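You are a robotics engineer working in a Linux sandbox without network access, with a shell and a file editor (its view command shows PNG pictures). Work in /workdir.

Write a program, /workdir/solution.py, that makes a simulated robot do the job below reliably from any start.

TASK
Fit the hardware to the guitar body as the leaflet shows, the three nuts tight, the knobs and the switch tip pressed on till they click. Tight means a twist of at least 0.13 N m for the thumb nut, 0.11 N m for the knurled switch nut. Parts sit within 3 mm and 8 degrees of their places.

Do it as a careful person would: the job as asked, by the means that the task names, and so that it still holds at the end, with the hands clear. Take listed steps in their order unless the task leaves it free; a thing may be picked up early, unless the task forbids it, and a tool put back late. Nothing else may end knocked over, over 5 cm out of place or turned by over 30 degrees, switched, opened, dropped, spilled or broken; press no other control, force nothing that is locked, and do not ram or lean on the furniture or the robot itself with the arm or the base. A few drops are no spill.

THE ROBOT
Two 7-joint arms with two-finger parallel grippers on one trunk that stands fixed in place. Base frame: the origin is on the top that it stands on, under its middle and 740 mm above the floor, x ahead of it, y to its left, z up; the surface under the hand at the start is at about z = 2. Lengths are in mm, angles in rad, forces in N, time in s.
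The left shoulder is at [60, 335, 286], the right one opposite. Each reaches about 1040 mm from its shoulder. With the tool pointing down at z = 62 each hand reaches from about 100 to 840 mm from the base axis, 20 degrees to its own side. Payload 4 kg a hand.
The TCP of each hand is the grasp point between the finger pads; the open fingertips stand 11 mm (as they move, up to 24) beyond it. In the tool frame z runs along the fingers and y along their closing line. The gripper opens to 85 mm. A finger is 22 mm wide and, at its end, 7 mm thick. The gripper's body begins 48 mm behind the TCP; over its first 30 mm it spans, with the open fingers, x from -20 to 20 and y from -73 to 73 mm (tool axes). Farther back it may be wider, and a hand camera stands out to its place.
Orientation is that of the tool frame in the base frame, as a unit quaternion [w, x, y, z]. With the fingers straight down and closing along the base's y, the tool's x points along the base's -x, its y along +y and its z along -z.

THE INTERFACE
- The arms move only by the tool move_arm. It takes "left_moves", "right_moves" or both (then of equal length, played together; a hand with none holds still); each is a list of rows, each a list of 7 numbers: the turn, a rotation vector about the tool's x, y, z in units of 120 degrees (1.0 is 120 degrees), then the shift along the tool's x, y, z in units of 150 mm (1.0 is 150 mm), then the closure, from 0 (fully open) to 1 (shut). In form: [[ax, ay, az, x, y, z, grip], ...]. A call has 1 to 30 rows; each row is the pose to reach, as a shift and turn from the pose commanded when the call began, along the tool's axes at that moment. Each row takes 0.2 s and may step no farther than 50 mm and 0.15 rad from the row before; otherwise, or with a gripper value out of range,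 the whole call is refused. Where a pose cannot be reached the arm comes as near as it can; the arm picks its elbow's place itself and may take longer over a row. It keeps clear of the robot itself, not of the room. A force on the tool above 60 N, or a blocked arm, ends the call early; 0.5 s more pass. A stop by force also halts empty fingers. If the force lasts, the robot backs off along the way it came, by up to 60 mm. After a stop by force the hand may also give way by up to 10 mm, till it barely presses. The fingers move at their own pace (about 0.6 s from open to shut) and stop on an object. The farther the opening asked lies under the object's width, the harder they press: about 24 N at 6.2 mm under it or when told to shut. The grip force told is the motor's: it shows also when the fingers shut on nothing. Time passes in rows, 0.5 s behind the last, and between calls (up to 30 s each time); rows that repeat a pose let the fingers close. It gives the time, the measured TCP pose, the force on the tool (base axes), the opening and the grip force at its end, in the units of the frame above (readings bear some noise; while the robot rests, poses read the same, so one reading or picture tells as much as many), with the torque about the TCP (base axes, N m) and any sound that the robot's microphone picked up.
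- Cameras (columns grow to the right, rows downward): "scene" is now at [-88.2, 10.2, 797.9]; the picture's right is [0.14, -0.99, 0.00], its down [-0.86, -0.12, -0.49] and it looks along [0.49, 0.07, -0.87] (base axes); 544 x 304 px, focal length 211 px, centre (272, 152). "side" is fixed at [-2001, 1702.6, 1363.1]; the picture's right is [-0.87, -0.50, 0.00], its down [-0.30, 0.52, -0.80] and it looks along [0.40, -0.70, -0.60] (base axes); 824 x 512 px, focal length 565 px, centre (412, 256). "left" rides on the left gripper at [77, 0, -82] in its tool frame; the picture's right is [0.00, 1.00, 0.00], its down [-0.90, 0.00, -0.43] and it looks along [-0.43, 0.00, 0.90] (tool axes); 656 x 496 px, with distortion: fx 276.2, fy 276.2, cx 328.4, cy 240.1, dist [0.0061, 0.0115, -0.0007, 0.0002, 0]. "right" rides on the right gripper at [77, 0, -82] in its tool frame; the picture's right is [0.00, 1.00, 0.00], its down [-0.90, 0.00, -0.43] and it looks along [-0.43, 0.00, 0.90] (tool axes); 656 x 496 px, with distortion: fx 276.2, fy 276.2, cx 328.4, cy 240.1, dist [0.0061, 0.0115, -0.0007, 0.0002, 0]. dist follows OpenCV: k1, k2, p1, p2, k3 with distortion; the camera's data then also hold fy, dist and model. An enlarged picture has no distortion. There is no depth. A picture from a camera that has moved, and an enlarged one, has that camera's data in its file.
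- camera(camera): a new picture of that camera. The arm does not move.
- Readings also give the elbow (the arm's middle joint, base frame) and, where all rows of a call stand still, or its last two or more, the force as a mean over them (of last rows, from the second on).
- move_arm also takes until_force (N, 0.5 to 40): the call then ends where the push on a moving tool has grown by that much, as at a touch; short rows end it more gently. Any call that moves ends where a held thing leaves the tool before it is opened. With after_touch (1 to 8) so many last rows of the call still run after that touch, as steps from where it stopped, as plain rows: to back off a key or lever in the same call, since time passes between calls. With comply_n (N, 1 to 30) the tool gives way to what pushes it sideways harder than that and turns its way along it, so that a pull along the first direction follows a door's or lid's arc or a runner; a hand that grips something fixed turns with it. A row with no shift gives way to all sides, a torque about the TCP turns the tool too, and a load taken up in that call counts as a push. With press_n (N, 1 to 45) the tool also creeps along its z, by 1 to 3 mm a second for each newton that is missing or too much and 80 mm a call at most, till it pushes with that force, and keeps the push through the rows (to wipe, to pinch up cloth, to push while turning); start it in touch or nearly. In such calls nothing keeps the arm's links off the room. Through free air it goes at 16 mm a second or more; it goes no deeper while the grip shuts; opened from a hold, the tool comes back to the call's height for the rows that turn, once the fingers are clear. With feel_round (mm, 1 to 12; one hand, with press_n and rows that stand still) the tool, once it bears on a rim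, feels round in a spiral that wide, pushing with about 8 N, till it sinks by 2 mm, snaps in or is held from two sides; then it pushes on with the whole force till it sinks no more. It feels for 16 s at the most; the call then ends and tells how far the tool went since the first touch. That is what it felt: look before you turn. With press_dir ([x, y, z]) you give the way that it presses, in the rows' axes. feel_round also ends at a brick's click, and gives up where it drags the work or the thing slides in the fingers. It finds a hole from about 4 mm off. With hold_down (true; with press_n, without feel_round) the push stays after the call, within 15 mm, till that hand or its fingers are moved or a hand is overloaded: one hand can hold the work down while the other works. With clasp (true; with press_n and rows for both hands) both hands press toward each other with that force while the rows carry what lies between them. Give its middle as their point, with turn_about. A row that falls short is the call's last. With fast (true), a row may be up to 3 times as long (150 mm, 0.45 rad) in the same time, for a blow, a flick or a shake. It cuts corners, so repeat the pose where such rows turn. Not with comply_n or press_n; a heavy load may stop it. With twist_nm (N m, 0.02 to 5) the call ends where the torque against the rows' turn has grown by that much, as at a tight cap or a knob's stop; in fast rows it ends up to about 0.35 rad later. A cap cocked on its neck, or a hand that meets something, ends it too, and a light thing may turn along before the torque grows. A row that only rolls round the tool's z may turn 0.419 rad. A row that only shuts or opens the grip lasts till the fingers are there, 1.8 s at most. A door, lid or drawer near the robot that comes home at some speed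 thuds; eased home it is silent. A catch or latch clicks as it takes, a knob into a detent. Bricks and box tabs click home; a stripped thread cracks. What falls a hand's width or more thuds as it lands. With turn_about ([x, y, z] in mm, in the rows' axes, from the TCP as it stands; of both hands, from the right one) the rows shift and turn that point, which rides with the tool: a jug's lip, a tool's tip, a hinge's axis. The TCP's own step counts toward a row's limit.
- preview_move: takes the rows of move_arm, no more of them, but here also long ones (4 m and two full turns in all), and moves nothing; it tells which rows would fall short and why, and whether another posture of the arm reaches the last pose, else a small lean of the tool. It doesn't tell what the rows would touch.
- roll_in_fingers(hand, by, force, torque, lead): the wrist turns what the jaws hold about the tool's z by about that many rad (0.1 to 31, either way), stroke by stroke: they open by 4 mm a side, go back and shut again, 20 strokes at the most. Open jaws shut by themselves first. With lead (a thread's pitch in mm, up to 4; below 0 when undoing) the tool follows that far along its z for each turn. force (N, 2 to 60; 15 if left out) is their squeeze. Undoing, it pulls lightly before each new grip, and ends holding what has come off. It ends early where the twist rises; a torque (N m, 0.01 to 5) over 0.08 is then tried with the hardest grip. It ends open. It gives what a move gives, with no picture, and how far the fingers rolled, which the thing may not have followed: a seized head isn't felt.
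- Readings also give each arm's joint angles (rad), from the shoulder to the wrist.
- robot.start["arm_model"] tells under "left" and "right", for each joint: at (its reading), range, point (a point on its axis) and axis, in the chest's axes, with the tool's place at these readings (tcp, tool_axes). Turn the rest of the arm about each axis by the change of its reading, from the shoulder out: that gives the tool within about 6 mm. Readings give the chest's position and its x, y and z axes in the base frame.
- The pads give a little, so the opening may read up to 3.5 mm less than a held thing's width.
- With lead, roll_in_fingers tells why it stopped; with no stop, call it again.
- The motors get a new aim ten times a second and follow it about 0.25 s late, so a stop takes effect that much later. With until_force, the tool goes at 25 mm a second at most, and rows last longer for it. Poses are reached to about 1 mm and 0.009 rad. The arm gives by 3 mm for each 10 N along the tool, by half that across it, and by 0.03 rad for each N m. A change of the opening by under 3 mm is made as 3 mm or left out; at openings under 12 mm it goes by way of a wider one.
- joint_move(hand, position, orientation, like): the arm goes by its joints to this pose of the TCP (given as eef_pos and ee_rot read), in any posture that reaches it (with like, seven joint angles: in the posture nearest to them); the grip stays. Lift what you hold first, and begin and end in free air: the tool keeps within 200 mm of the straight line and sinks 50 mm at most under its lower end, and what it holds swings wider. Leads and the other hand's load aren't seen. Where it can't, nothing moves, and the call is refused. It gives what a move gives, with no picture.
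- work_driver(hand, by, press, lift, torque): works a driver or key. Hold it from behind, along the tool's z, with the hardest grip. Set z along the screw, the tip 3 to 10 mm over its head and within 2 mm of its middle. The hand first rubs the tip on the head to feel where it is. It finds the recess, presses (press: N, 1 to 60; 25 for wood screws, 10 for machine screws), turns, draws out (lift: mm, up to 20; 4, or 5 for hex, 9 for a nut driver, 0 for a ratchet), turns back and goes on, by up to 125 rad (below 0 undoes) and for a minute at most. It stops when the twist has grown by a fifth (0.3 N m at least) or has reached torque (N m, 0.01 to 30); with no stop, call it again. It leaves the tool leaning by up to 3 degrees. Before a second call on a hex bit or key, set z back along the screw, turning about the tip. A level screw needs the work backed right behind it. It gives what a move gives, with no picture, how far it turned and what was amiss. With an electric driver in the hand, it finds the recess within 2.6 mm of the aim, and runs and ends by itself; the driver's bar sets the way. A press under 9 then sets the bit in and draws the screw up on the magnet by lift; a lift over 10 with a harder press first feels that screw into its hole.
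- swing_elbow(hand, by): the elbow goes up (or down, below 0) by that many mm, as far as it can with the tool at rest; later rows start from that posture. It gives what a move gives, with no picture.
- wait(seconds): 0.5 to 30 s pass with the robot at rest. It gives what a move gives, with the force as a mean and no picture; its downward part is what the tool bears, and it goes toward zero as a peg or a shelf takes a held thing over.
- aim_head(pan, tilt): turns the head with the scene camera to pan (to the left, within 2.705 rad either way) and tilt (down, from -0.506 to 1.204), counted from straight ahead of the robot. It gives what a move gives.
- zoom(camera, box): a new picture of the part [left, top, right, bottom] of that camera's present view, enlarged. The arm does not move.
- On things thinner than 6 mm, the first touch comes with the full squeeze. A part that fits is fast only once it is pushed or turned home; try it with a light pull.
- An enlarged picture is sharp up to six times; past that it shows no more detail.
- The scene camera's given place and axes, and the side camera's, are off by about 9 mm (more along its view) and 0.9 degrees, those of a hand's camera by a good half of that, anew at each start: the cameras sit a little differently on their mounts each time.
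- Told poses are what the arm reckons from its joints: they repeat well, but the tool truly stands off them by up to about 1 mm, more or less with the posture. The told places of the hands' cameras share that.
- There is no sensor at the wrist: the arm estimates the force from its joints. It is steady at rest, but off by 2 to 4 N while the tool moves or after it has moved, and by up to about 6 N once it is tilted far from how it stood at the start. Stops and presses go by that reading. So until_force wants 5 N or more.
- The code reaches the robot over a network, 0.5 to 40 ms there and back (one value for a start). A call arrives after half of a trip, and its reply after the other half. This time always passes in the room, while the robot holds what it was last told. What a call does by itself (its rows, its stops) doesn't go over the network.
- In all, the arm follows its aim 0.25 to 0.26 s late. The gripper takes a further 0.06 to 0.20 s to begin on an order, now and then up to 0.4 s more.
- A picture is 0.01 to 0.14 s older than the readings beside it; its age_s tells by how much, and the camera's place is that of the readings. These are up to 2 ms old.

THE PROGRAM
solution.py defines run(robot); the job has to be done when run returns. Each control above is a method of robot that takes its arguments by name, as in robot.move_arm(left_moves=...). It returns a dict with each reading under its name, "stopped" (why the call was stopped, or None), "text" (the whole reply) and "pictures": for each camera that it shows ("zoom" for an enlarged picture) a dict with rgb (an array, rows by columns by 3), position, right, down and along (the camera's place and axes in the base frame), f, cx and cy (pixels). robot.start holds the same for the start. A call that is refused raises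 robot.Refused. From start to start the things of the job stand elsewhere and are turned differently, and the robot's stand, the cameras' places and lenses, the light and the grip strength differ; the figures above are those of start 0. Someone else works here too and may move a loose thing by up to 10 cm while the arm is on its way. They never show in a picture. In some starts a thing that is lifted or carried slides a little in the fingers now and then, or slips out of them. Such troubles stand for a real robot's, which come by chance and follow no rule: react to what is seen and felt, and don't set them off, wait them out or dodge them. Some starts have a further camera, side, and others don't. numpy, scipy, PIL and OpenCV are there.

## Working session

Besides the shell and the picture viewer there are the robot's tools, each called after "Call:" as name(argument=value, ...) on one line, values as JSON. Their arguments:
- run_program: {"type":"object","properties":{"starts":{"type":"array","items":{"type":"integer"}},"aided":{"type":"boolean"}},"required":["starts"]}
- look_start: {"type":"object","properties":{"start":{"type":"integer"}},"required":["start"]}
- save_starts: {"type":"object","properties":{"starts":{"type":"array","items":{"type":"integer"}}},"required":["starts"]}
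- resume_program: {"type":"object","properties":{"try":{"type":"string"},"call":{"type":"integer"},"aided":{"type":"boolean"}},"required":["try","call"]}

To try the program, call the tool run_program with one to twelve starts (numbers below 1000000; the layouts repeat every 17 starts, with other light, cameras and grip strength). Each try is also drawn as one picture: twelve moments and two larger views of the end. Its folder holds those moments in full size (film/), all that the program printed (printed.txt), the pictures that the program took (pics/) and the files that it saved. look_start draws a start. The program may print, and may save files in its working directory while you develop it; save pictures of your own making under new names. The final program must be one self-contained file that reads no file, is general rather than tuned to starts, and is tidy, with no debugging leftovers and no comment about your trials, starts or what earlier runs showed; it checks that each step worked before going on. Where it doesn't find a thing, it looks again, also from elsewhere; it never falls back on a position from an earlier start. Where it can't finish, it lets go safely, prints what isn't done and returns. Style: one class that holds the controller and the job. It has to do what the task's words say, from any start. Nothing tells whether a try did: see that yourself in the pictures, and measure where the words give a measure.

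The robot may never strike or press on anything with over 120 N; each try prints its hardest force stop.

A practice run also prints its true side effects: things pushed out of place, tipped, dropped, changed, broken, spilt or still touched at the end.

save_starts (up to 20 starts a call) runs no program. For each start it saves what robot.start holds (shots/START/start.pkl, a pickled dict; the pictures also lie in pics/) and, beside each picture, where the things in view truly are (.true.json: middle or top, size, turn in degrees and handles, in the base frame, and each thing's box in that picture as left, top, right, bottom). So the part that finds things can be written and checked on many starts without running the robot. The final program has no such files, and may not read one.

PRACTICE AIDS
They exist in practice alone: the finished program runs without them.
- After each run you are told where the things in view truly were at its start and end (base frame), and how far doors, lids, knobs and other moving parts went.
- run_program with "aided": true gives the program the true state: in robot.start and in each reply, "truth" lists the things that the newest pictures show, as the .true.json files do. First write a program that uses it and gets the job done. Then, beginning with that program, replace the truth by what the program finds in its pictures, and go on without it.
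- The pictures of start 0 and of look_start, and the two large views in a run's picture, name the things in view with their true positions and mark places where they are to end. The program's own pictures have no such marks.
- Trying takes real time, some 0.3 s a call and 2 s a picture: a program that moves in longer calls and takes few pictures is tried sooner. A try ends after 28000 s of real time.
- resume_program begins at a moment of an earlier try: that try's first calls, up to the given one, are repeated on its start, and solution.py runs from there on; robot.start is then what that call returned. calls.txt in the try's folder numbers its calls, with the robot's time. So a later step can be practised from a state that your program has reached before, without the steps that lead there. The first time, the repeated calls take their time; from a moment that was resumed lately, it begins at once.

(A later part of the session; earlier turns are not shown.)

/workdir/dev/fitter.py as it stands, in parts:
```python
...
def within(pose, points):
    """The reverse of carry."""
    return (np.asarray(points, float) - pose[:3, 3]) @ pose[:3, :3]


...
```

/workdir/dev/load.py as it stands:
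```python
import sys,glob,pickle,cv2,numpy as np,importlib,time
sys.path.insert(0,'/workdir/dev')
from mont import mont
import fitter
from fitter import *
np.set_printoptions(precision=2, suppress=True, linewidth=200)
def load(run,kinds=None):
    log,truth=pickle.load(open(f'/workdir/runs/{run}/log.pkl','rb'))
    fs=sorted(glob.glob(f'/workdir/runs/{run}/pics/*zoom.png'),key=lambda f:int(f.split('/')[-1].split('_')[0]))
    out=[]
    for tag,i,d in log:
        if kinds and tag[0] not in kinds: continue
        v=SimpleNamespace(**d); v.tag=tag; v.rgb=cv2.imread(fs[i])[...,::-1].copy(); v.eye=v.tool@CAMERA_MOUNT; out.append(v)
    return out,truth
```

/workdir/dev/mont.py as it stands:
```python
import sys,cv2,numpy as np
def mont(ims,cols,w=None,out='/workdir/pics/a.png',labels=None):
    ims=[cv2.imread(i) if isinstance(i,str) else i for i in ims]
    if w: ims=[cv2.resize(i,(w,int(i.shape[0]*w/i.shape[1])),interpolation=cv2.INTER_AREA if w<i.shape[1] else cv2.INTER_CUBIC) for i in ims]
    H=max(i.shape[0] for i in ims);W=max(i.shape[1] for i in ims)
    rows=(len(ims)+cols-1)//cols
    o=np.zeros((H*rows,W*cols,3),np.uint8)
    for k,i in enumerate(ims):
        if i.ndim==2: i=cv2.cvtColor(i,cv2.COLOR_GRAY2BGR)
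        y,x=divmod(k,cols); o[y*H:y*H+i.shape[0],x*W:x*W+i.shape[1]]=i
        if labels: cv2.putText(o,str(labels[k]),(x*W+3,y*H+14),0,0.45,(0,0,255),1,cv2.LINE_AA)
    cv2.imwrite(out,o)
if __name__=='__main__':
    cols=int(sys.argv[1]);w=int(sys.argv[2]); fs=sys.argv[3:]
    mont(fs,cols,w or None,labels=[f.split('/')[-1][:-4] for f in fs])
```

View /workdir/start0/pics/000_scene.png

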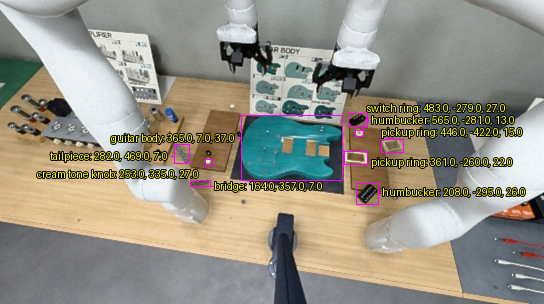

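```bash
cd /workdir/dev; cat meas.py m2.py m3.py base0.py; ls /workdir/pics /workdir/runs/009_start0; python3 -c "
from load import *
v,t=load('009_start0')
for x in t: print(x)
"
```

```text
import sys; sys.path.insert(0,'/workdir/dev')
exec(open('/workdir/dev/base0.py').read())
from mont import mont
from scipy.optimize import least_squares
def prep(rgb):
    g=np.log(rgb.astype(np.float32)+16)
    f=np.dstack([g.mean(2),1.5*(g[...,0]-g[...,1]),1.0*(g[...,1]-g[...,2])])
    return cv2.GaussianBlur(f,(0,0),0.8)
def cam(pic,corr):
    A=np.stack([pic['right'],pic['down'],pic['along']],1)
    A=Rot.from_matrix(A).as_matrix()
    return pic['position']+A@corr[:3], A@Rot.from_rotvec(corr[3:]/1000).as_matrix()
def pr(pic,corr,P):
    o,A=cam(pic,corr); d=(P-o)@A
    return d[:,:2]/d[:,2:]*pic['f']+[pic['cx']-0.5,pic['cy']-0.5]
def circle(c,r,n=40):
    a=np.arange(n)*2*np.pi/n
    return np.c_[c[0]+r*np.cos(a),c[1]+r*np.sin(a),np.full(n,c[2])],np.c_[-np.sin(a),np.cos(a),0*a]
def line(a,b,n=20):
    a=np.array(a,float);b=np.array(b,float);t=np.linspace(0.04,0.96,n)[:,None]
    return a+(b-a)*t,np.tile((b-a)/np.linalg.norm(b-a),(n,1))
def rect(c,w,h,n=20):
    k=[(-1,-1),(1,-1),(1,1),(-1,1),(-1,-1)]
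    L=[line([c[0]+a[0]*w/2,c[1]+a[1]*h/2,c[2]],[c[0]+b[0]*w/2,c[1]+b[1]*h/2,c[2]],n) for a,b in zip(k,k[1:])]
    return cat(L)
def cat(L): return np.vstack([l[0] for l in L]),np.vstack([l[1] for l in L])
def search(F,uv,n,rng,sig=None):
    s=np.arange(-rng-1,rng+1.01,0.5)
    Q=(uv[:,None]+n[:,None]*s[None,:,None]).astype(np.float32)
    v=cv2.remap(F,Q[...,0],Q[...,1],cv2.INTER_LINEAR,borderMode=cv2.BORDER_REPLICATE)
    g=np.linalg.norm(v[:,2:]-v[:,:-2],axis=2); s=s[1:-1]
    pk=(g[:,1:-1]>=g[:,2:])&(g[:,1:-1]>=g[:,:-2])
    sc=np.where(pk,g[:,1:-1]**0.7*np.exp(-0.5*(s[1:-1]/(sig or rng*0.7))**2),0)
    i=sc.argmax(1)+1; k=np.arange(len(uv))
    a,b,c=g[k,i-1],g[k,i],g[k,i+1]
    d=s[i]+0.25*(a-c)/np.minimum(a-2*b+c,-1e-6)
    ok=(uv[:,0]>3)&(uv[:,1]>3)&(uv[:,0]<F.shape[1]-4)&(uv[:,1]<F.shape[0]-4)&(sc.max(1)>0)&(b>0.03)
    return d,b,ok
def bundle(pics,model,x0,prior,rngs):
    # model(x,i)->(corr,P,T)
    x=x0.copy(); Fs=[prep(p['rgb']) for p in pics]
    for rng in rngs:
        obs=[]
        for i,p in enumerate(pics):
            corr,P,T=model(x,i); uv=pr(p,corr,P); t=pr(p,corr,P+0.1*T)-uv; t/=np.linalg.norm(t,axis=1)[:,None]+1e-9; n=t[:,::-1]*[1,-1]
            d,b,ok=search(Fs[i],uv,n,max(2,rng*p['f']/200))
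            obs.append((ok,(uv+n*d[:,None])[ok],n[ok]))
        def res(x):
            r=[]
            for i,p in enumerate(pics):
                corr,P,T=model(x,i); ok,q,n=obs[i]
                r.append(((pr(p,corr,P[ok])-q)*n).sum(1))
            return np.concatenate(r)
        for it in range(4):
            r=res(x); J=np.stack([(res(x+1e-3*e)-r)/1e-3 for e in np.eye(len(x))],1) if it==0 else J
            w=1/(1+(r/max(0.5,rng*2))**2)
            x=x-np.linalg.solve(J.T@(J*w[:,None])+np.diag(1/prior**2),J.T@(w*r)+(x-x0)/prior**2)
    return x,np.median(np.abs(res(x)))
def draw(pics,model,x):
    out=[]
    for i,p in enumerate(pics):
        corr,P,T=model(x,i); im=p['rgb'][...,::-1].copy()
        for u in pr(p,corr,P):
            if np.abs(u).max()<2000: cv2.circle(im,tuple((u*16).astype(int)),16,(0,0,255),-1,cv2.LINE_AA,4)
        out.append(im)
    return out
exec(open('/workdir/dev/meas.py').read())
D=dict(bx=365.,by=23.5,yaw=-90.,top=46.,cw=39.4,cl=71.4,c2=98.,bX=-44.,bY=37.,br=4.,bR=6.3,bz=46.3,sX=-90.,sY=41.,sz=67.2,sr=2.9,
 p1X=-74.,p1Y=-131.,p2X=-140.,p2Y=-109.,p3X=-42.,p3Y=-93.,p4X=-102.,p4Y=-87.,pz=60.6,pr=3,wX=136.,wY=91.,wz=71.5,wr=1.9,wbz=54.,wbr=5.9)
names=list(D)
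def tealsearch(pics,x0):
    global prep
    old=prep
    def prep(rgb):
        g=np.log(rgb.astype(np.float32)+16); t=np.clip((g[...,0]-g[...,1]+0.05)*8,-1,1)
        return cv2.GaussianBlur(np.dstack([t,0*t,0*t]),(0,0),1)
    def model(x,i):
        P,T=cat([rect([0,0,46],39.4,71.4,20),rect([98,0,46],39.4,71.4,20)]); R=rz(np.radians(x[8]))
        return x[:6],P@R.T+[x[6],x[7],0],T@R.T
    x,e=bundle(pics,model,x0,np.array([4,4,4,8,8,8,5,5,2.]),[12,10,8,6,4,3,2,1,0.5,0.3])
    prep=old
    return x,e
res={}
for st in(0,7,9):
  for h in('left','right'):
    o=[x for x in pickle.load(open(f'runs/007_start{st}/close.pkl','rb'))[0] if x[0]==h]
    pics=[x[2] for x in o]
    xc,e=tealsearch(pics[:6],np.r_[np.zeros(6),365,23.5,-90]); print(st,h,xc,e)
    def model(x,i):
        d=dict(zip(names,x[6:])); globals().update({'_'+k:v for k,v in d.items()})
        L=[rect([0,0,_top],_cw,_cl,20),rect([_c2,0,_top],_cw,_cl,20)]
        for s in(-1,1): L+=[circle([_bX,s*_bY,_bz],_br,20),circle([_bX,s*_bY,_bz],_bR,20),circle([_sX,s*_sY,_sz],_sr,20)]
        for k in'1234': L+=[circle([d[f'p{k}X'],d[f'p{k}Y'],_pz],_pr,20)]
        L+=[circle([_wX,_wY,_wz],_wr,20),circle([_wX,_wY,_wbz],_wbr,20)]
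        P,T=cat(L); R=rz(np.radians(_yaw))
        return x[:6],P@R.T+[_bx,_by,0],T@R.T
    x0=np.r_[xc,list(D.values())[3:]]
    prior=np.r_[[4,4,4,8,8,8],np.full(len(D),3.)]
    x,e=bundle(pics,model,x0,prior,[1.5,1,0.6,0.4,0.3])
    print('   %.2f'%e,x[:6],' '.join(f'{k}={v:.2f}' for k,v in zip(names,x[6:])))
    res[st,h]=x
    if st==0 and h=='left': mont(draw(pics,model,x)[2::2],2,656)
pickle.dump(res,open('dev/cal007.pkl','wb'))
exec(open('/workdir/dev/meas.py').read())
cal=pickle.load(open('dev/cal007.pkl','rb'))
def tip(w): return 11+np.sqrt(57.5**2-(37-(85.4-w)/2)**2)-44
A0=np.array([[0,-0.9023,-0.4312],[1,0,0],[0,-0.4312,0.9023]])
ims=[]
def pads(w,dx,dy,dz,th,ln,hw,rb,tilt=0):
    z=tip(w)+dz; L=[]
    for s in(-1,1):
        y=s*w/2+dy
        M=[line([dx+hw,y+s*th,z-ln+1],[dx+hw,y+s*th,z-4],20),line([dx+hw,y+s*1.6,z-ln],[dx+hw,y+s*(th-0.5),z-ln],10),line([dx+hw,y+s*rb,z-ln],[dx+hw,y+s*rb,z-4],10)]
        if w>10: M+=[line([dx-hw,y,z-ln],[dx-hw,y,z-5],20),line([dx-hw+5,y,z],[dx+hw-5,y,z],10)]
        P,T=cat(M); P[:,1]+=s*tilt*(P[:,2]-z+20)/1000; L.append((P,T))
    return cat(L)
allx=[]
data={}
for st in(0,7,9):
  for h in('left','right'):
    f=[x for x in pickle.load(open(f'runs/007_start{st}/close.pkl','rb'))[1] if x[0]==h][:4]
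    pics=[]
    for x in f:
        p=dict(x[2]); p['position']=np.array([77.,0,-81.5]);p['right'],p['down'],p['along']=A0.T; pics.append(p)
    ws=[x[3][h+'_grip_width'] for x in f]; data[st,h]=pics,ws
    def model(x,i):
        k=max(0,i-1)
        return (cal[st,h][:6],*pads(ws[i]+x[8+k],*x[:8]))
    x0=np.r_[0,0,0,6.4,37.5,11,1.2,0,0,0,0]
    x,e=bundle(pics,model,x0,np.r_[2,2,2,.3,.3,.3,.3,10,1,1,1],[1.,0.6,0.4,0.3,0.2,0.15])
    print(st,h,'%.2f'%e,x); allx.append(x)
g=np.mean(allx,0); print(g)
for (st,h),(pics,ws) in data.items():
    def model(x,i):
        k=max(0,i-1)
        return (x[:6],*pads(ws[i]+x[6+k],*g[:8]))
    x,e=bundle(pics,model,np.r_[cal[st,h][:6],0,0,0],np.r_[40,40,40,80,80,80,.3,.3,.3],[0.6,0.4,0.3,0.2,0.15])
    print(st,h,'%.2f'%e,x[:6]-cal[st,h][:6],x[6:])
import numpy as np, cv2, pickle, time
from scipy.spatial.transform import Rotation as Rot
np.set_printoptions(precision=2, suppress=True, linewidth=200)
DOWN=np.array([[-1.,0,0],[0,1,0],[0,0,-1]])
def rz(a): return Rot.from_rotvec([0,0,a]).as_matrix()
def ry(a): return Rot.from_rotvec([0,a,0]).as_matrix()
def rx(a): return Rot.from_rotvec([a,0,0]).as_matrix()
def q2R(q): return Rot.from_quat([q[1],q[2],q[3],q[0]]).as_matrix()
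def R2q(R):
    q=Rot.from_matrix(R).as_quat(); return [float(q[3]),float(q[0]),float(q[1]),float(q[2])]
class Ctl:
    def __init__(s,robot):
        s.r=robot; s.last=robot.start
        s.cmd={h:s.pose(h) for h in('left','right')}
        s.grip={h:1-s.last[h+'_grip_width']/85.1 for h in('left','right')}
        s.grip={h:min(1,max(0,g)) for h,g in s.grip.items()}
    def pose(s,h): return np.array(s.last[h+'_eef_pos'],float), q2R(s.last[h+'_ee_rot'])
    def rows(s,h,ways,step=45,astep=0.14):
        p0,R0=s.cmd[h]; rows=[]; pa,Ra=p0,R0; poses=[]
        for p,R,g in ways:
            p=np.array(p,float)
            rv=Rot.from_matrix(Ra.T@R).as_rotvec()
            n=max(1,int(np.ceil(max(np.linalg.norm(p-pa)/step,np.linalg.norm(rv)/astep))))
            for i in range(1,n+1):
                poses.append((pa+(p-pa)*i/n, Ra@Rot.from_rotvec(rv*i/n).as_matrix(),g))
            pa,Ra=p,R
        return poses
    def go(s,h,p=None,R=None,g=None,step=45,astep=0.14,hold=0,**kw):
        p=s.cmd[h][0] if p is None else np.array(p,float)
        R=s.cmd[h][1] if R is None else R
        g=s.grip[h] if g is None else g
        poses=s.rows(h,[(p,R,g)],step,astep)+[(p,R,g)]*hold
        while poses:
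            part,poses=poses[:30],poses[30:]
            p0,R0=s.cmd[h]
            rows=[[*map(float,Rot.from_matrix(R0.T@R_).as_rotvec()/np.radians(120)),*map(float,R0.T@(p_-p0)/150),float(g_)] for p_,R_,g_ in part]
            s.last=s.r.move_arm(**{h+'_moves':rows},**kw)
            s.grip[h]=g
            if s.last['stopped'] or 'press_n' in kw:
                s.cmd[h]=s.pose(h)
                if s.last['stopped']: print('STOP',s.last['stopped']); break
            else: s.cmd[h]=(part[-1][0],part[-1][1])
        return s.last
    def err(s,h):
        p,R=s.pose(h); return p-s.cmd[h][0], Rot.from_matrix(R@s.cmd[h][1].T).as_rotvec()*1000
def proj(pic,P):
    d=np.asarray(P,float)-pic['position']; z=d@pic['along']
    return np.stack([pic['cx']+pic['f']*(d@pic['right'])/z, pic['cy']+pic['f']*(d@pic['down'])/z],-1)
def zoom_at(robot,cam,pic,P,k=6):
    u,v=proj(pic,P); H,W=pic['rgb'].shape[:2]; w,h=W/k/2,H/k/2
    u=min(max(u,w),W-w); v=min(max(v,h),H-h)
    return robot.zoom(camera=cam,box=[float(u-w),float(v-h),float(u+w),float(v+h)])['pictures']['zoom']
CAM=np.array([77.,0,-82]); ALONG=np.array([-0.4312,0,0.9023])
def view_pose(P,dist,R,upx=0.0):
    # TCP pose so that P lies dist ahead of the camera, upx rad above the picture's middle
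    d=ry(upx)@ALONG
    return np.asarray(P,float)-R@(CAM+dist*d)
def backproj(pic,u,v,z):
    d=pic['along']+pic['right']*(u-pic['cx'])/pic['f']+pic['down']*(v-pic['cy'])/pic['f']
    return pic['position']+d*(z-pic['position'][2])/d[2]
/workdir/pics:
a.png

/workdir/runs/009_start0:
calls.txt
film
film.png
log.pkl
pics
printed.txt
solution.py
{'name': 'guitar body', 'centre': [365.0, 7.0, 37.0], 'size': [414.0, 304.0, 70.0], 'yaw': -90.0, 'tilt': 0, 'foot_top_z': [2.0, 72.0]}
{'name': 'humbucker', 'centre': [565.0, -281.0, 13.0], 'size': [38.0, 70.0, 26.0], 'yaw': 40.0, 'tilt': 0, 'foot_top_z': [0.0, 26.0]}
{'name': 'pickup ring', 'centre': [361.0, -260.0, 22.0], 'size': [47.0, 90.0, 8.0], 'yaw': -179.0, 'tilt': 0, 'foot_top_z': [18.0, 26.0]}
{'name': 'humbucker', 'centre': [208.0, -295.0, 26.0], 'size': [38.0, 70.0, 26.0], 'yaw': 55.0, 'tilt': 20, 'foot_top_z': [0.0, 52.0]}
{'name': 'pickup ring', 'centre': [446.0, -422.0, 15.0], 'size': [47.0, 90.0, 8.0], 'yaw': 22.0, 'tilt': 12, 'foot_top_z': [0.0, 29.0]}
{'name': 'bridge post', 'centre': [362.0, 259.0, 20.0], 'size': [18.0, 18.0, 32.0], 'yaw': -51.0, 'tilt': 1, 'foot_top_z': [4.0, 36.0]}
{'name': 'bridge', 'centre': [164.0, 357.0, 7.0], 'size': [14.0, 88.0, 15.0], 'yaw': -163.0, 'tilt': 0, 'foot_top_z': [0.0, 15.0]}
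{'name': 'tailpiece', 'centre': [282.0, 469.0, 7.0], 'size': [20.0, 102.0, 14.0], 'yaw': 136.0, 'tilt': 0, 'foot_top_z': [0.0, 14.0]}
{'name': 'switch ring', 'centre': [483.0, -279.0, 27.0], 'size': [34.0, 34.0, 2.0], 'yaw': -90.0, 'tilt': 0, 'foot_top_z': [26.0, 28.0]}
{'name': 'thumb nut', 'centre': [155.0, 195.0, 6.0], 'size': [18.0, 18.0, 12.0], 'yaw': -21.0, 'tilt': 0, 'foot_top_z': [0.0, 12.0]}
{'name': 'black volume knob', 'centre': [293.0, 346.0, 27.0], 'size': [22.0, 22.0, 18.0], 'yaw': -16.0, 'tilt': 0, 'foot_top_z': [18.0, 36.0]}
{'name': 'cream tone knob', 'centre': [565.0, 312.0, 9.0], 'size': [22.0, 22.0, 18.0], 'yaw': 156.0, 'tilt': 0, 'foot_top_z': [0.0, 18.0]}
{'name': 'thumb nut', 'centre': [182.0, 128.0, 6.0], 'size': [18.0, 18.0, 12.0], 'yaw': -76.0, 'tilt': 0, 'foot_top_z': [0.0, 12.0]}
{'name': 'black volume knob', 'centre': [413.0, 245.0, 10.0], 'size': [22.0, 22.0, 18.0], 'yaw': 122.0, 'tilt': 7, 'foot_top_z': [0.0, 20.0]}
{'name': 'cream tone knob', 'centre': [253.0, 335.0, 27.0], 'size': [22.0, 22.0, 18.0], 'yaw': 21.0, 'tilt': 0, 'foot_top_z': [18.0, 36.0]}
{'name': 'knurled switch nut', 'centre': [216.0, -409.0, 4.0], 'size': [19.0, 19.0, 8.0], 'yaw': -21.0, 'tilt': 0, 'foot_top_z': [0.0, 8.0]}
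{'name': 'bridge post', 'centre': [113.0, 160.0, 16.0], 'size': [18.0, 18.0, 32.0], 'yaw': -146.0, 'tilt': 0, 'foot_top_z': [0.0, 32.0]}
```

```bash
cd /workdir/dev; cat > show.py <<'EOF'
from load import *
import os
RUNS=sorted(d for d in os.listdir('/workdir/runs') if d.startswith(('009','010')))
def show(name,n=12,cols=4,w=400,filt=lambda t:True,skip=0,every=1):
    ims=[];lab=[]
    for r in RUNS:
        vs,_=load(r,('part',))
        for v in vs:
            t=v.tag[1]
            if t['name'] in name and filt(t):
                ims.append(v.rgb[...,::-1]); lab.append(f"{r[9:]} T{t['tilt']} z{t['foot_top_z']}")
    ims=ims[skip::every][:n]; lab=lab[skip::every][:n]
    mont(ims,cols,w,labels=lab)
if __name__=='__main__':
    show(sys.argv[1].split(','),every=int(sys.argv[2]))
EOF
python3 show.py "bridge post" 4
```

```text
(no output)
```

View /workdir/pics/a.png

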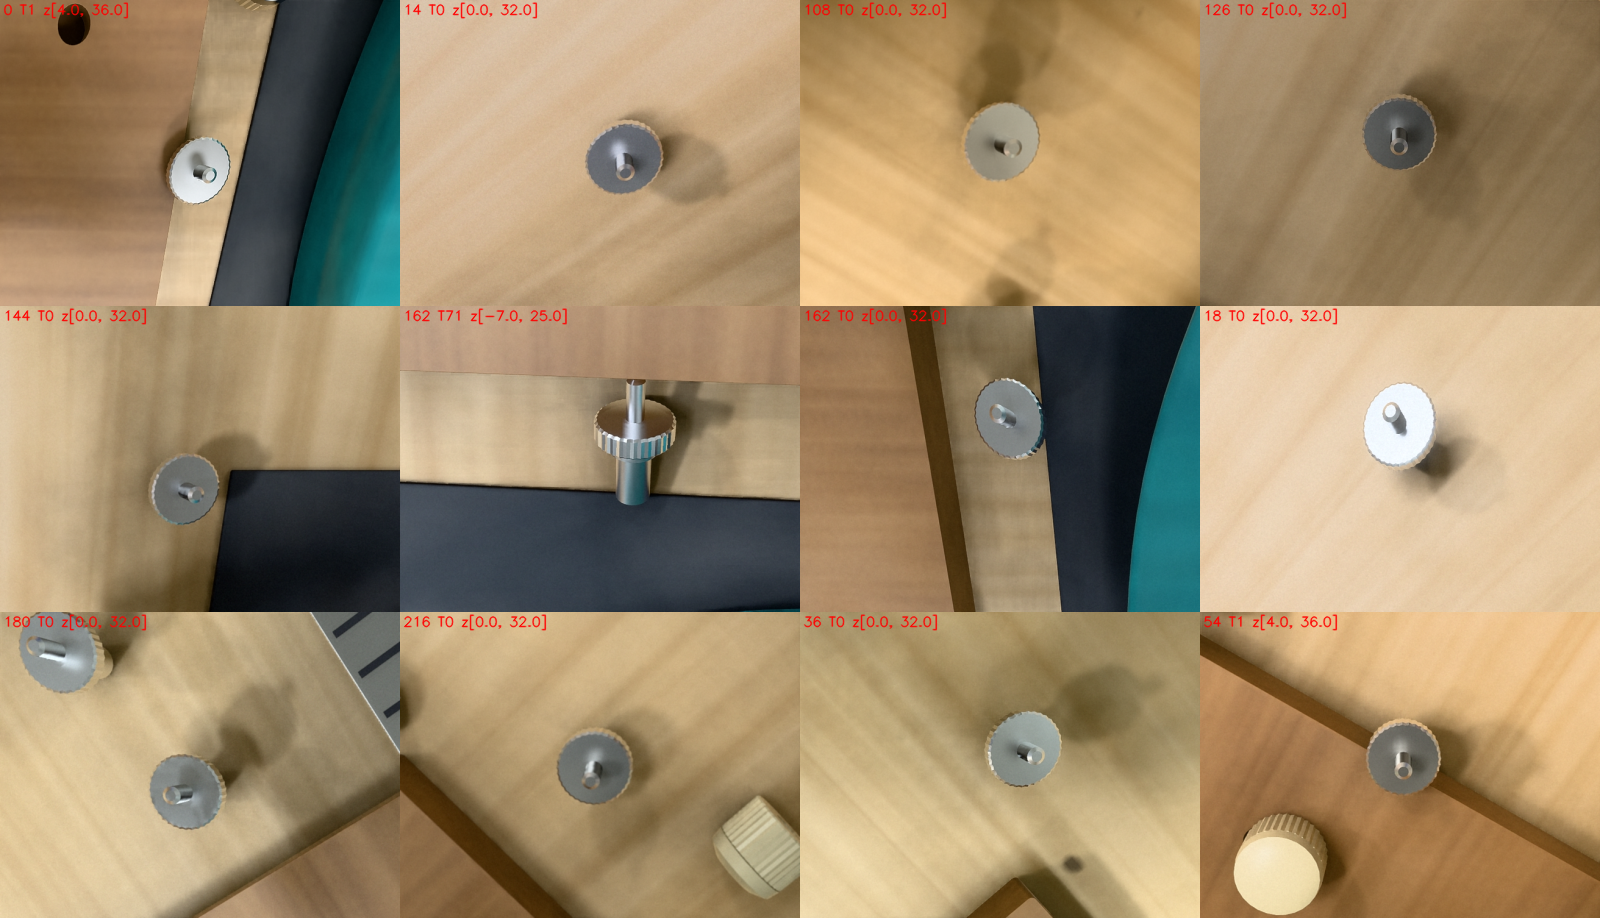

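```bash
cd /workdir/dev; python3 -c "
from show import *
ims=[];lab=[]
seen={}
for r in RUNS:
    vs,_=load(r,('part',))
    for v in vs:
        t=v.tag[1]
        if t['tilt']>60 and t['size'][1]<30:
            k=(r,t['name'],tuple(t['centre']))
            seen.setdefault(k,[]).append(v)
n=0
for k,vs in seen.items():
    if k[1]=='switch tip':
        n+=1
        if n>3: continue
    v=vs[-1]; t=v.tag[1]
    p=within(v.eye,t['centre']); u=(p[:2]/p[2]*v.focal+v.centre).astype(int)
    im=cv2.getRectSubPix(v.rgb,(300,300),tuple(map(float,u)))
    ims.append(im[...,::-1]); lab.append(f\"{k[0][9:]} {k[1][:9]} T{t['tilt']} {t['foot_top_z']}\")
mont(ims,6,300,labels=lab)
"
```

```text
(no output)
```

View /workdir/pics/a.png

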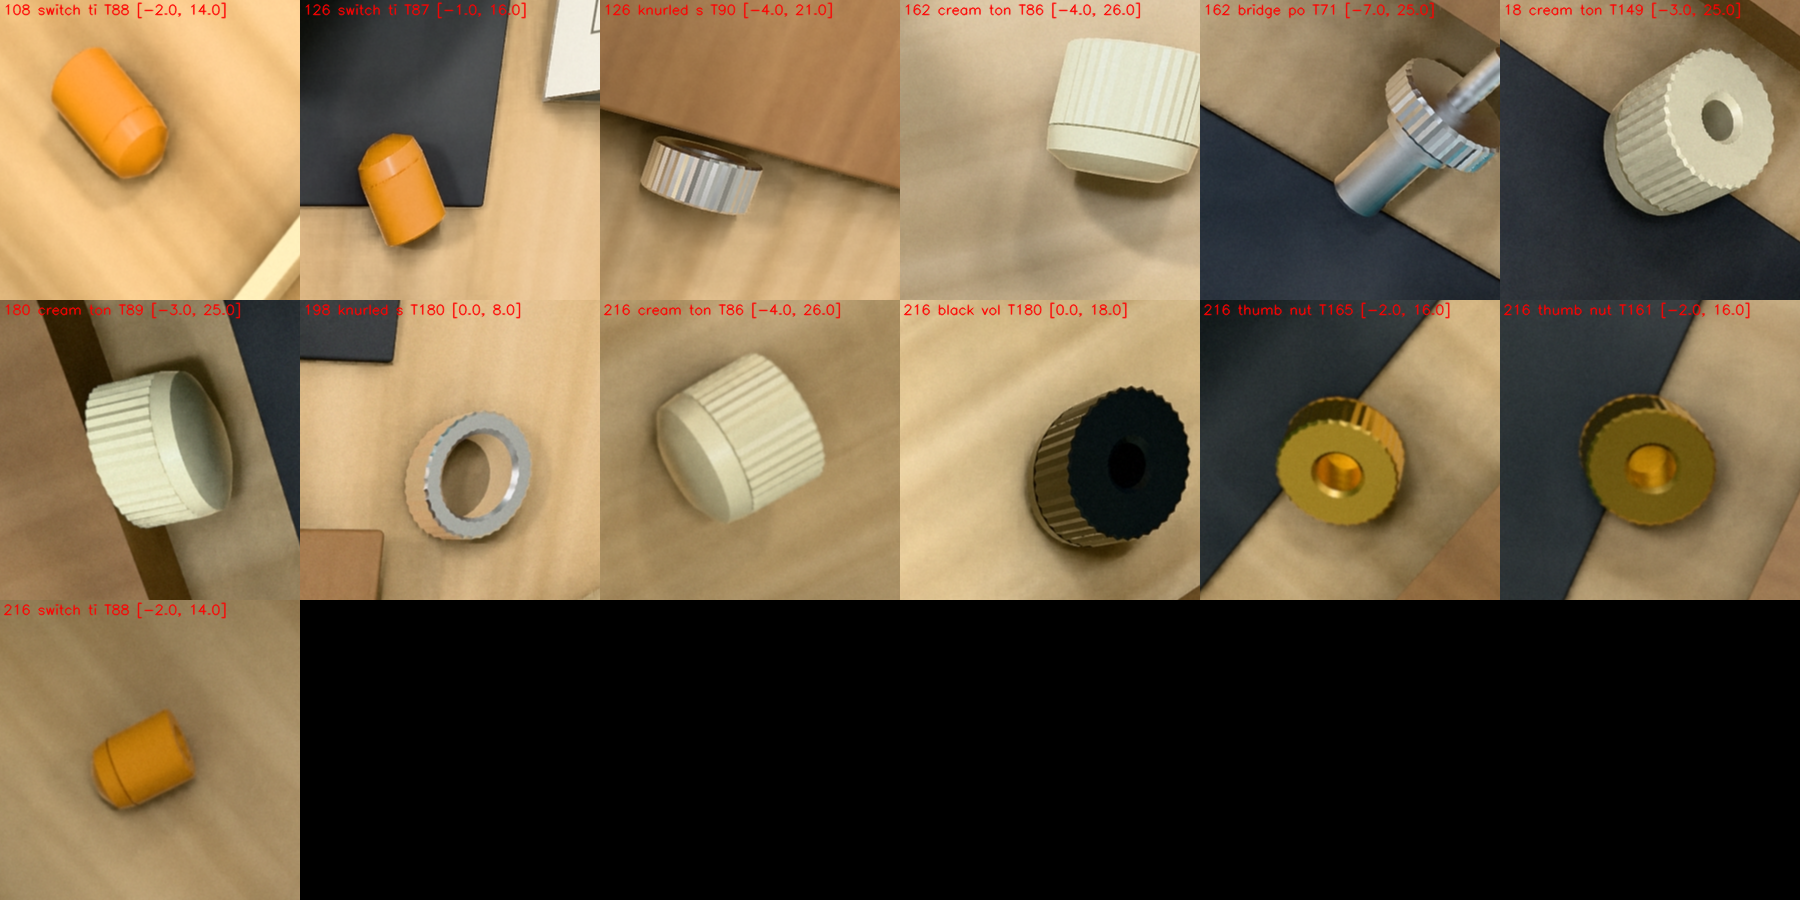

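```bash
cd /workdir/dev; python3 -c "
from show import *
show(['bridge','tailpiece'],n=12,cols=4,w=480,every=5)"; cp /workdir/pics/a.png /workdir/pics/b.png; python3 -c "
from show import *
show(['bridge','tailpiece','humbucker'],n=12,cols=4,w=480,every=1,filt=lambda t:t['tilt']>45)"
```

```text
(no output)
```

View /workdir/pics/b.png

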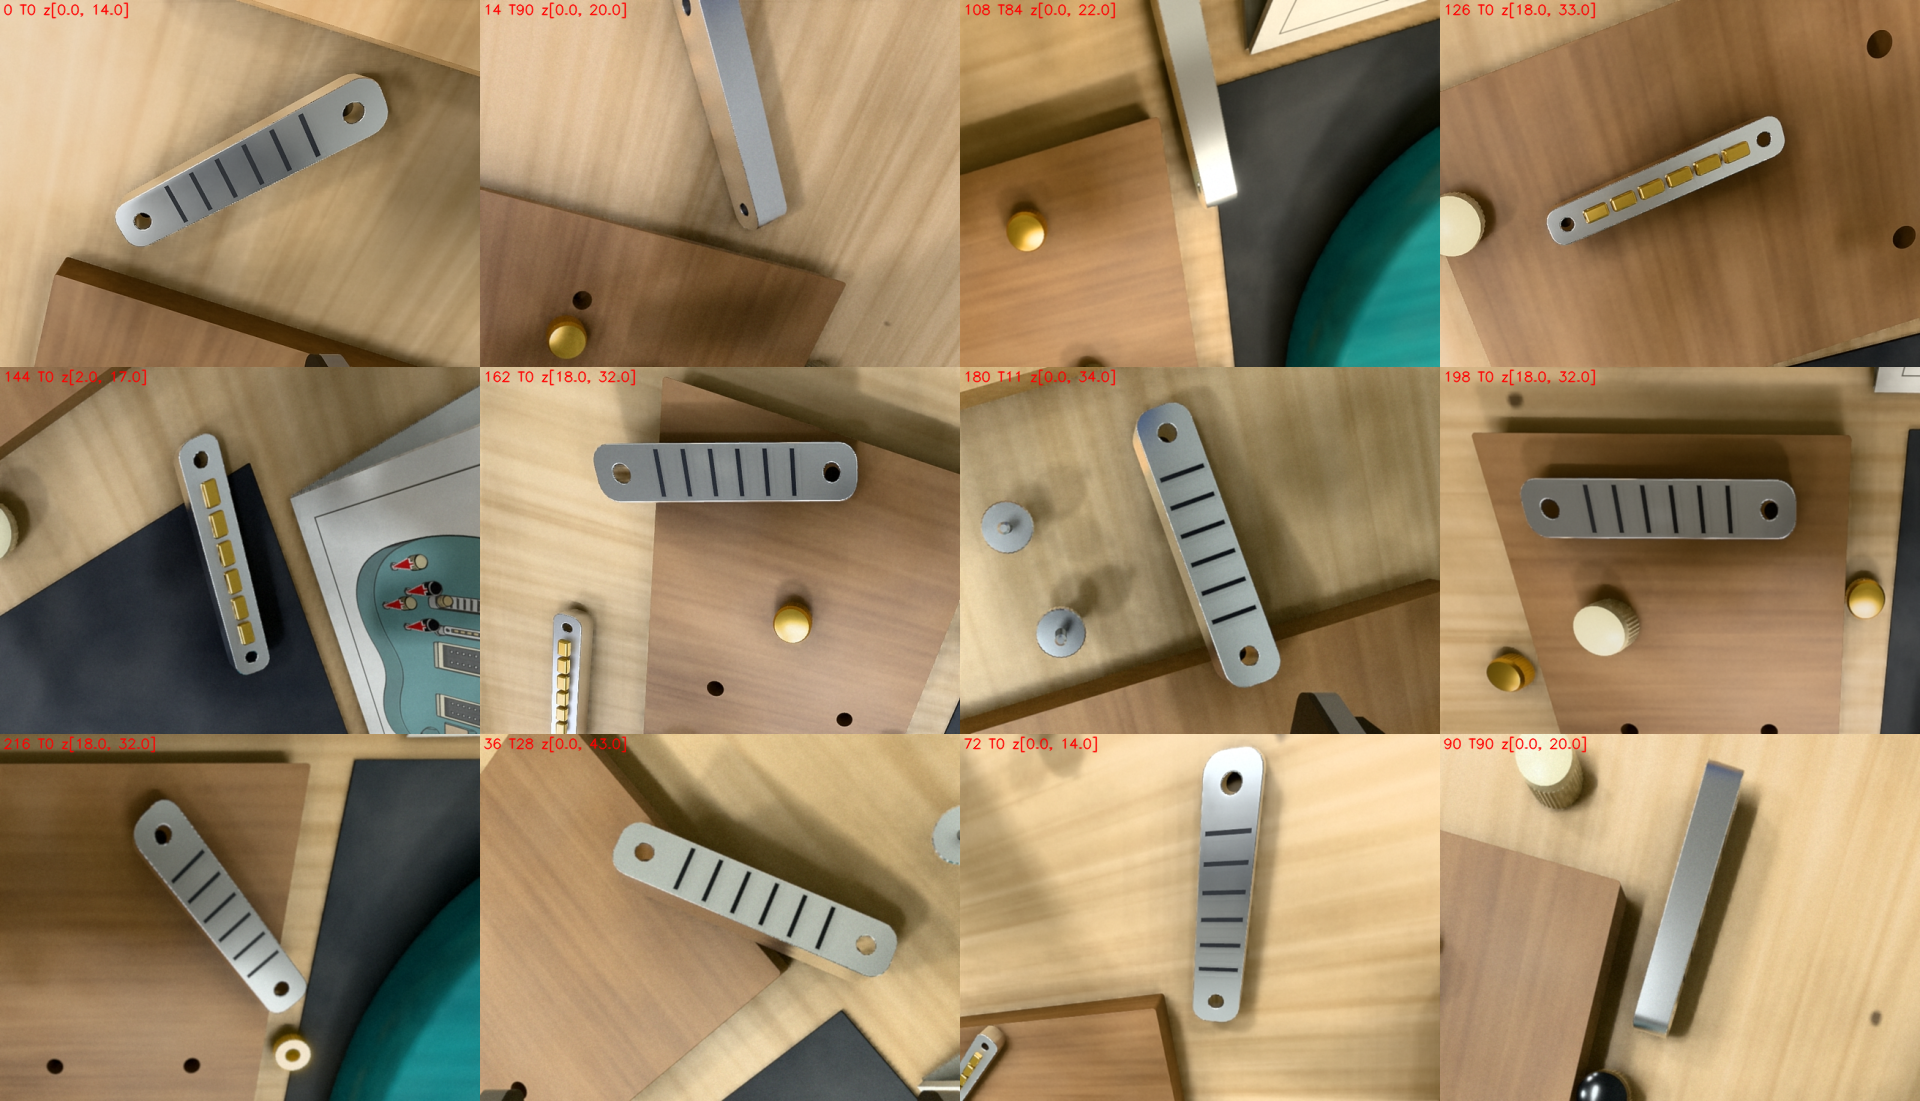

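View /workdir/pics/a.png

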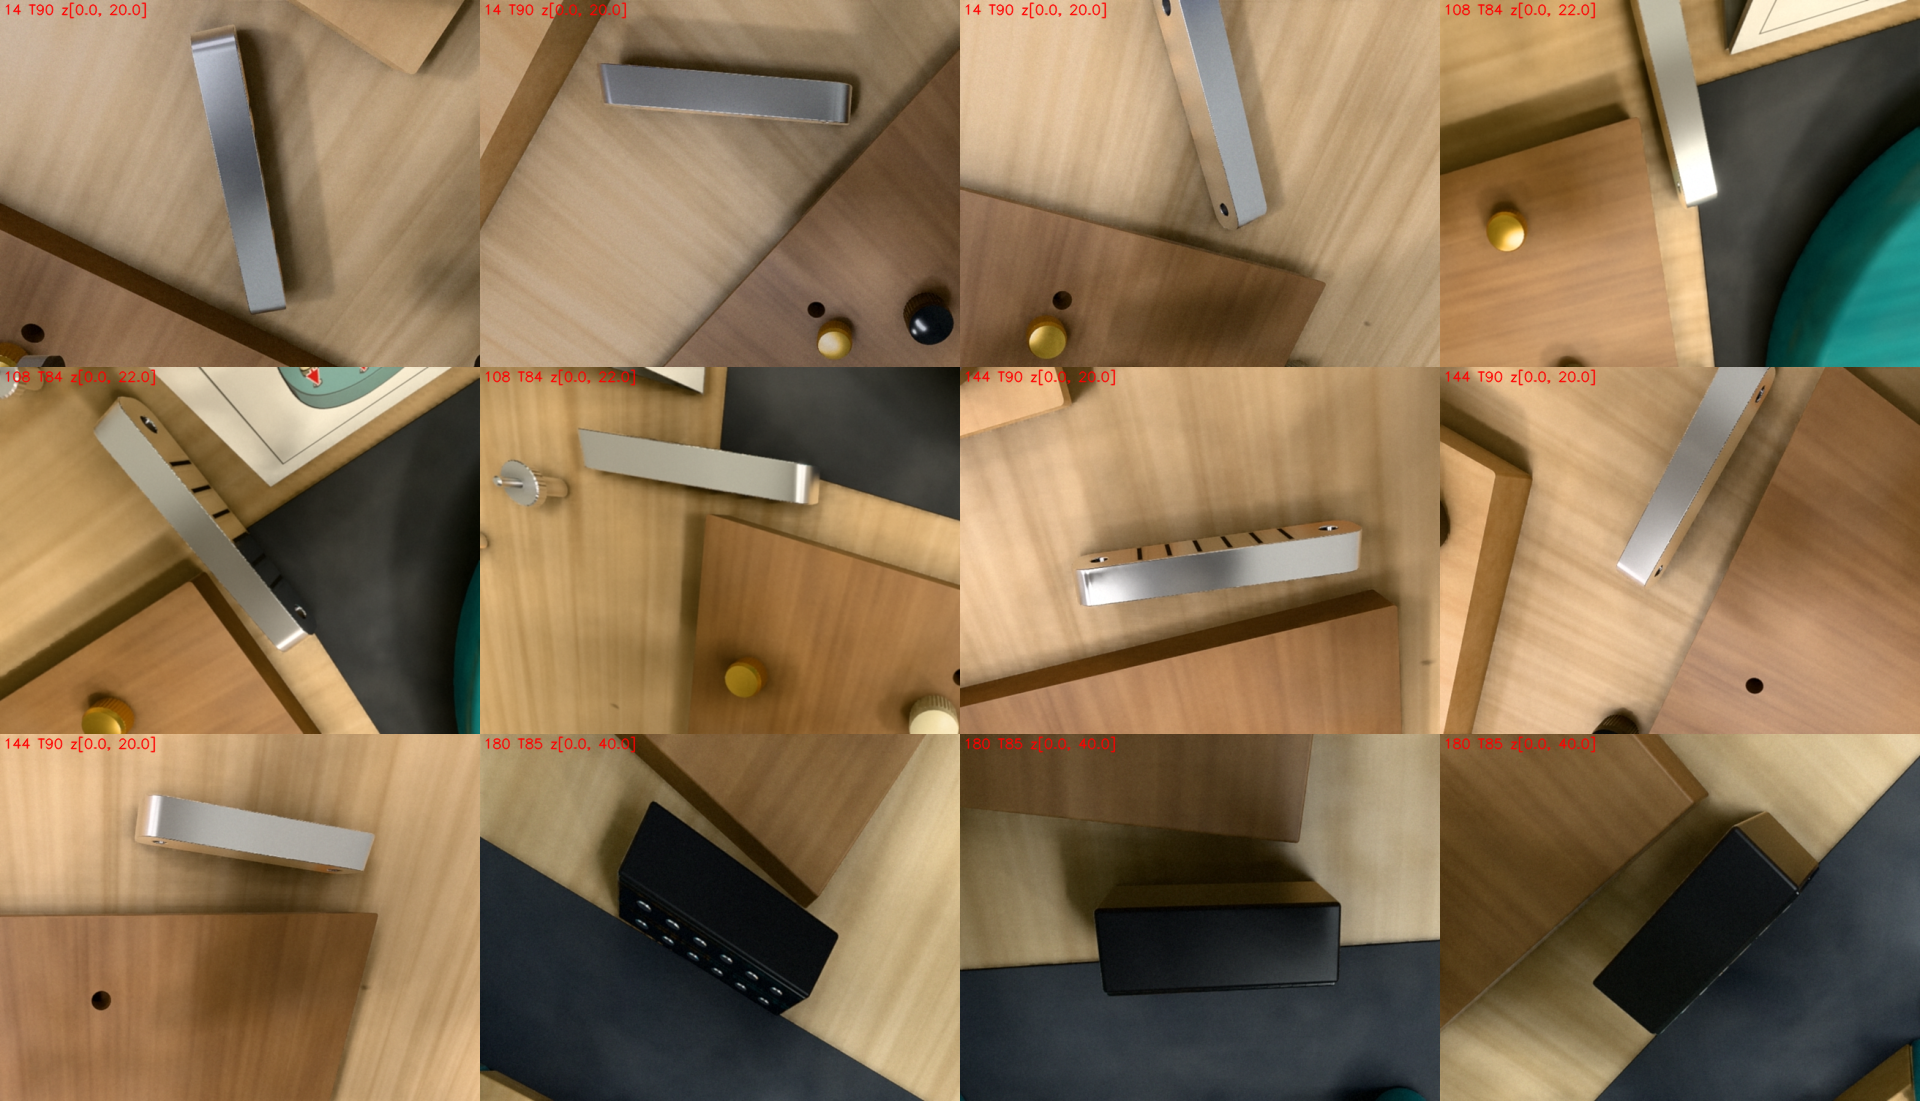

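```bash
cd /workdir/dev; python3 -c "
from show import *
ims=[];lab=[]
for nm,ev,n in(('humbucker',13,4),('pickup ring',11,4),('switch ring',11,2),('knurled switch nut',7,2),('thumb nut',13,2),('black volume knob',13,2)):
    L=[v for r in RUNS for v in load(r,('part',))[0] if v.tag[1]['name']==nm][1::ev][:n]
    for v in L:
        t=v.tag[1]; p=within(v.eye,t['centre']); u=(p[:2]/p[2]*v.focal+v.centre)
        s=480 if t['size'][1]>30 else 240
        ims.append(cv2.resize(cv2.getRectSubPix(v.rgb,(s,s*3//4),tuple(map(float,u))),(480,360),interpolation=cv2.INTER_CUBIC)[...,::-1]); lab.append(f\"T{t['tilt']} {t['foot_top_z']}\")
mont(ims,4,480,labels=lab)"
```

```text
(no output)
```

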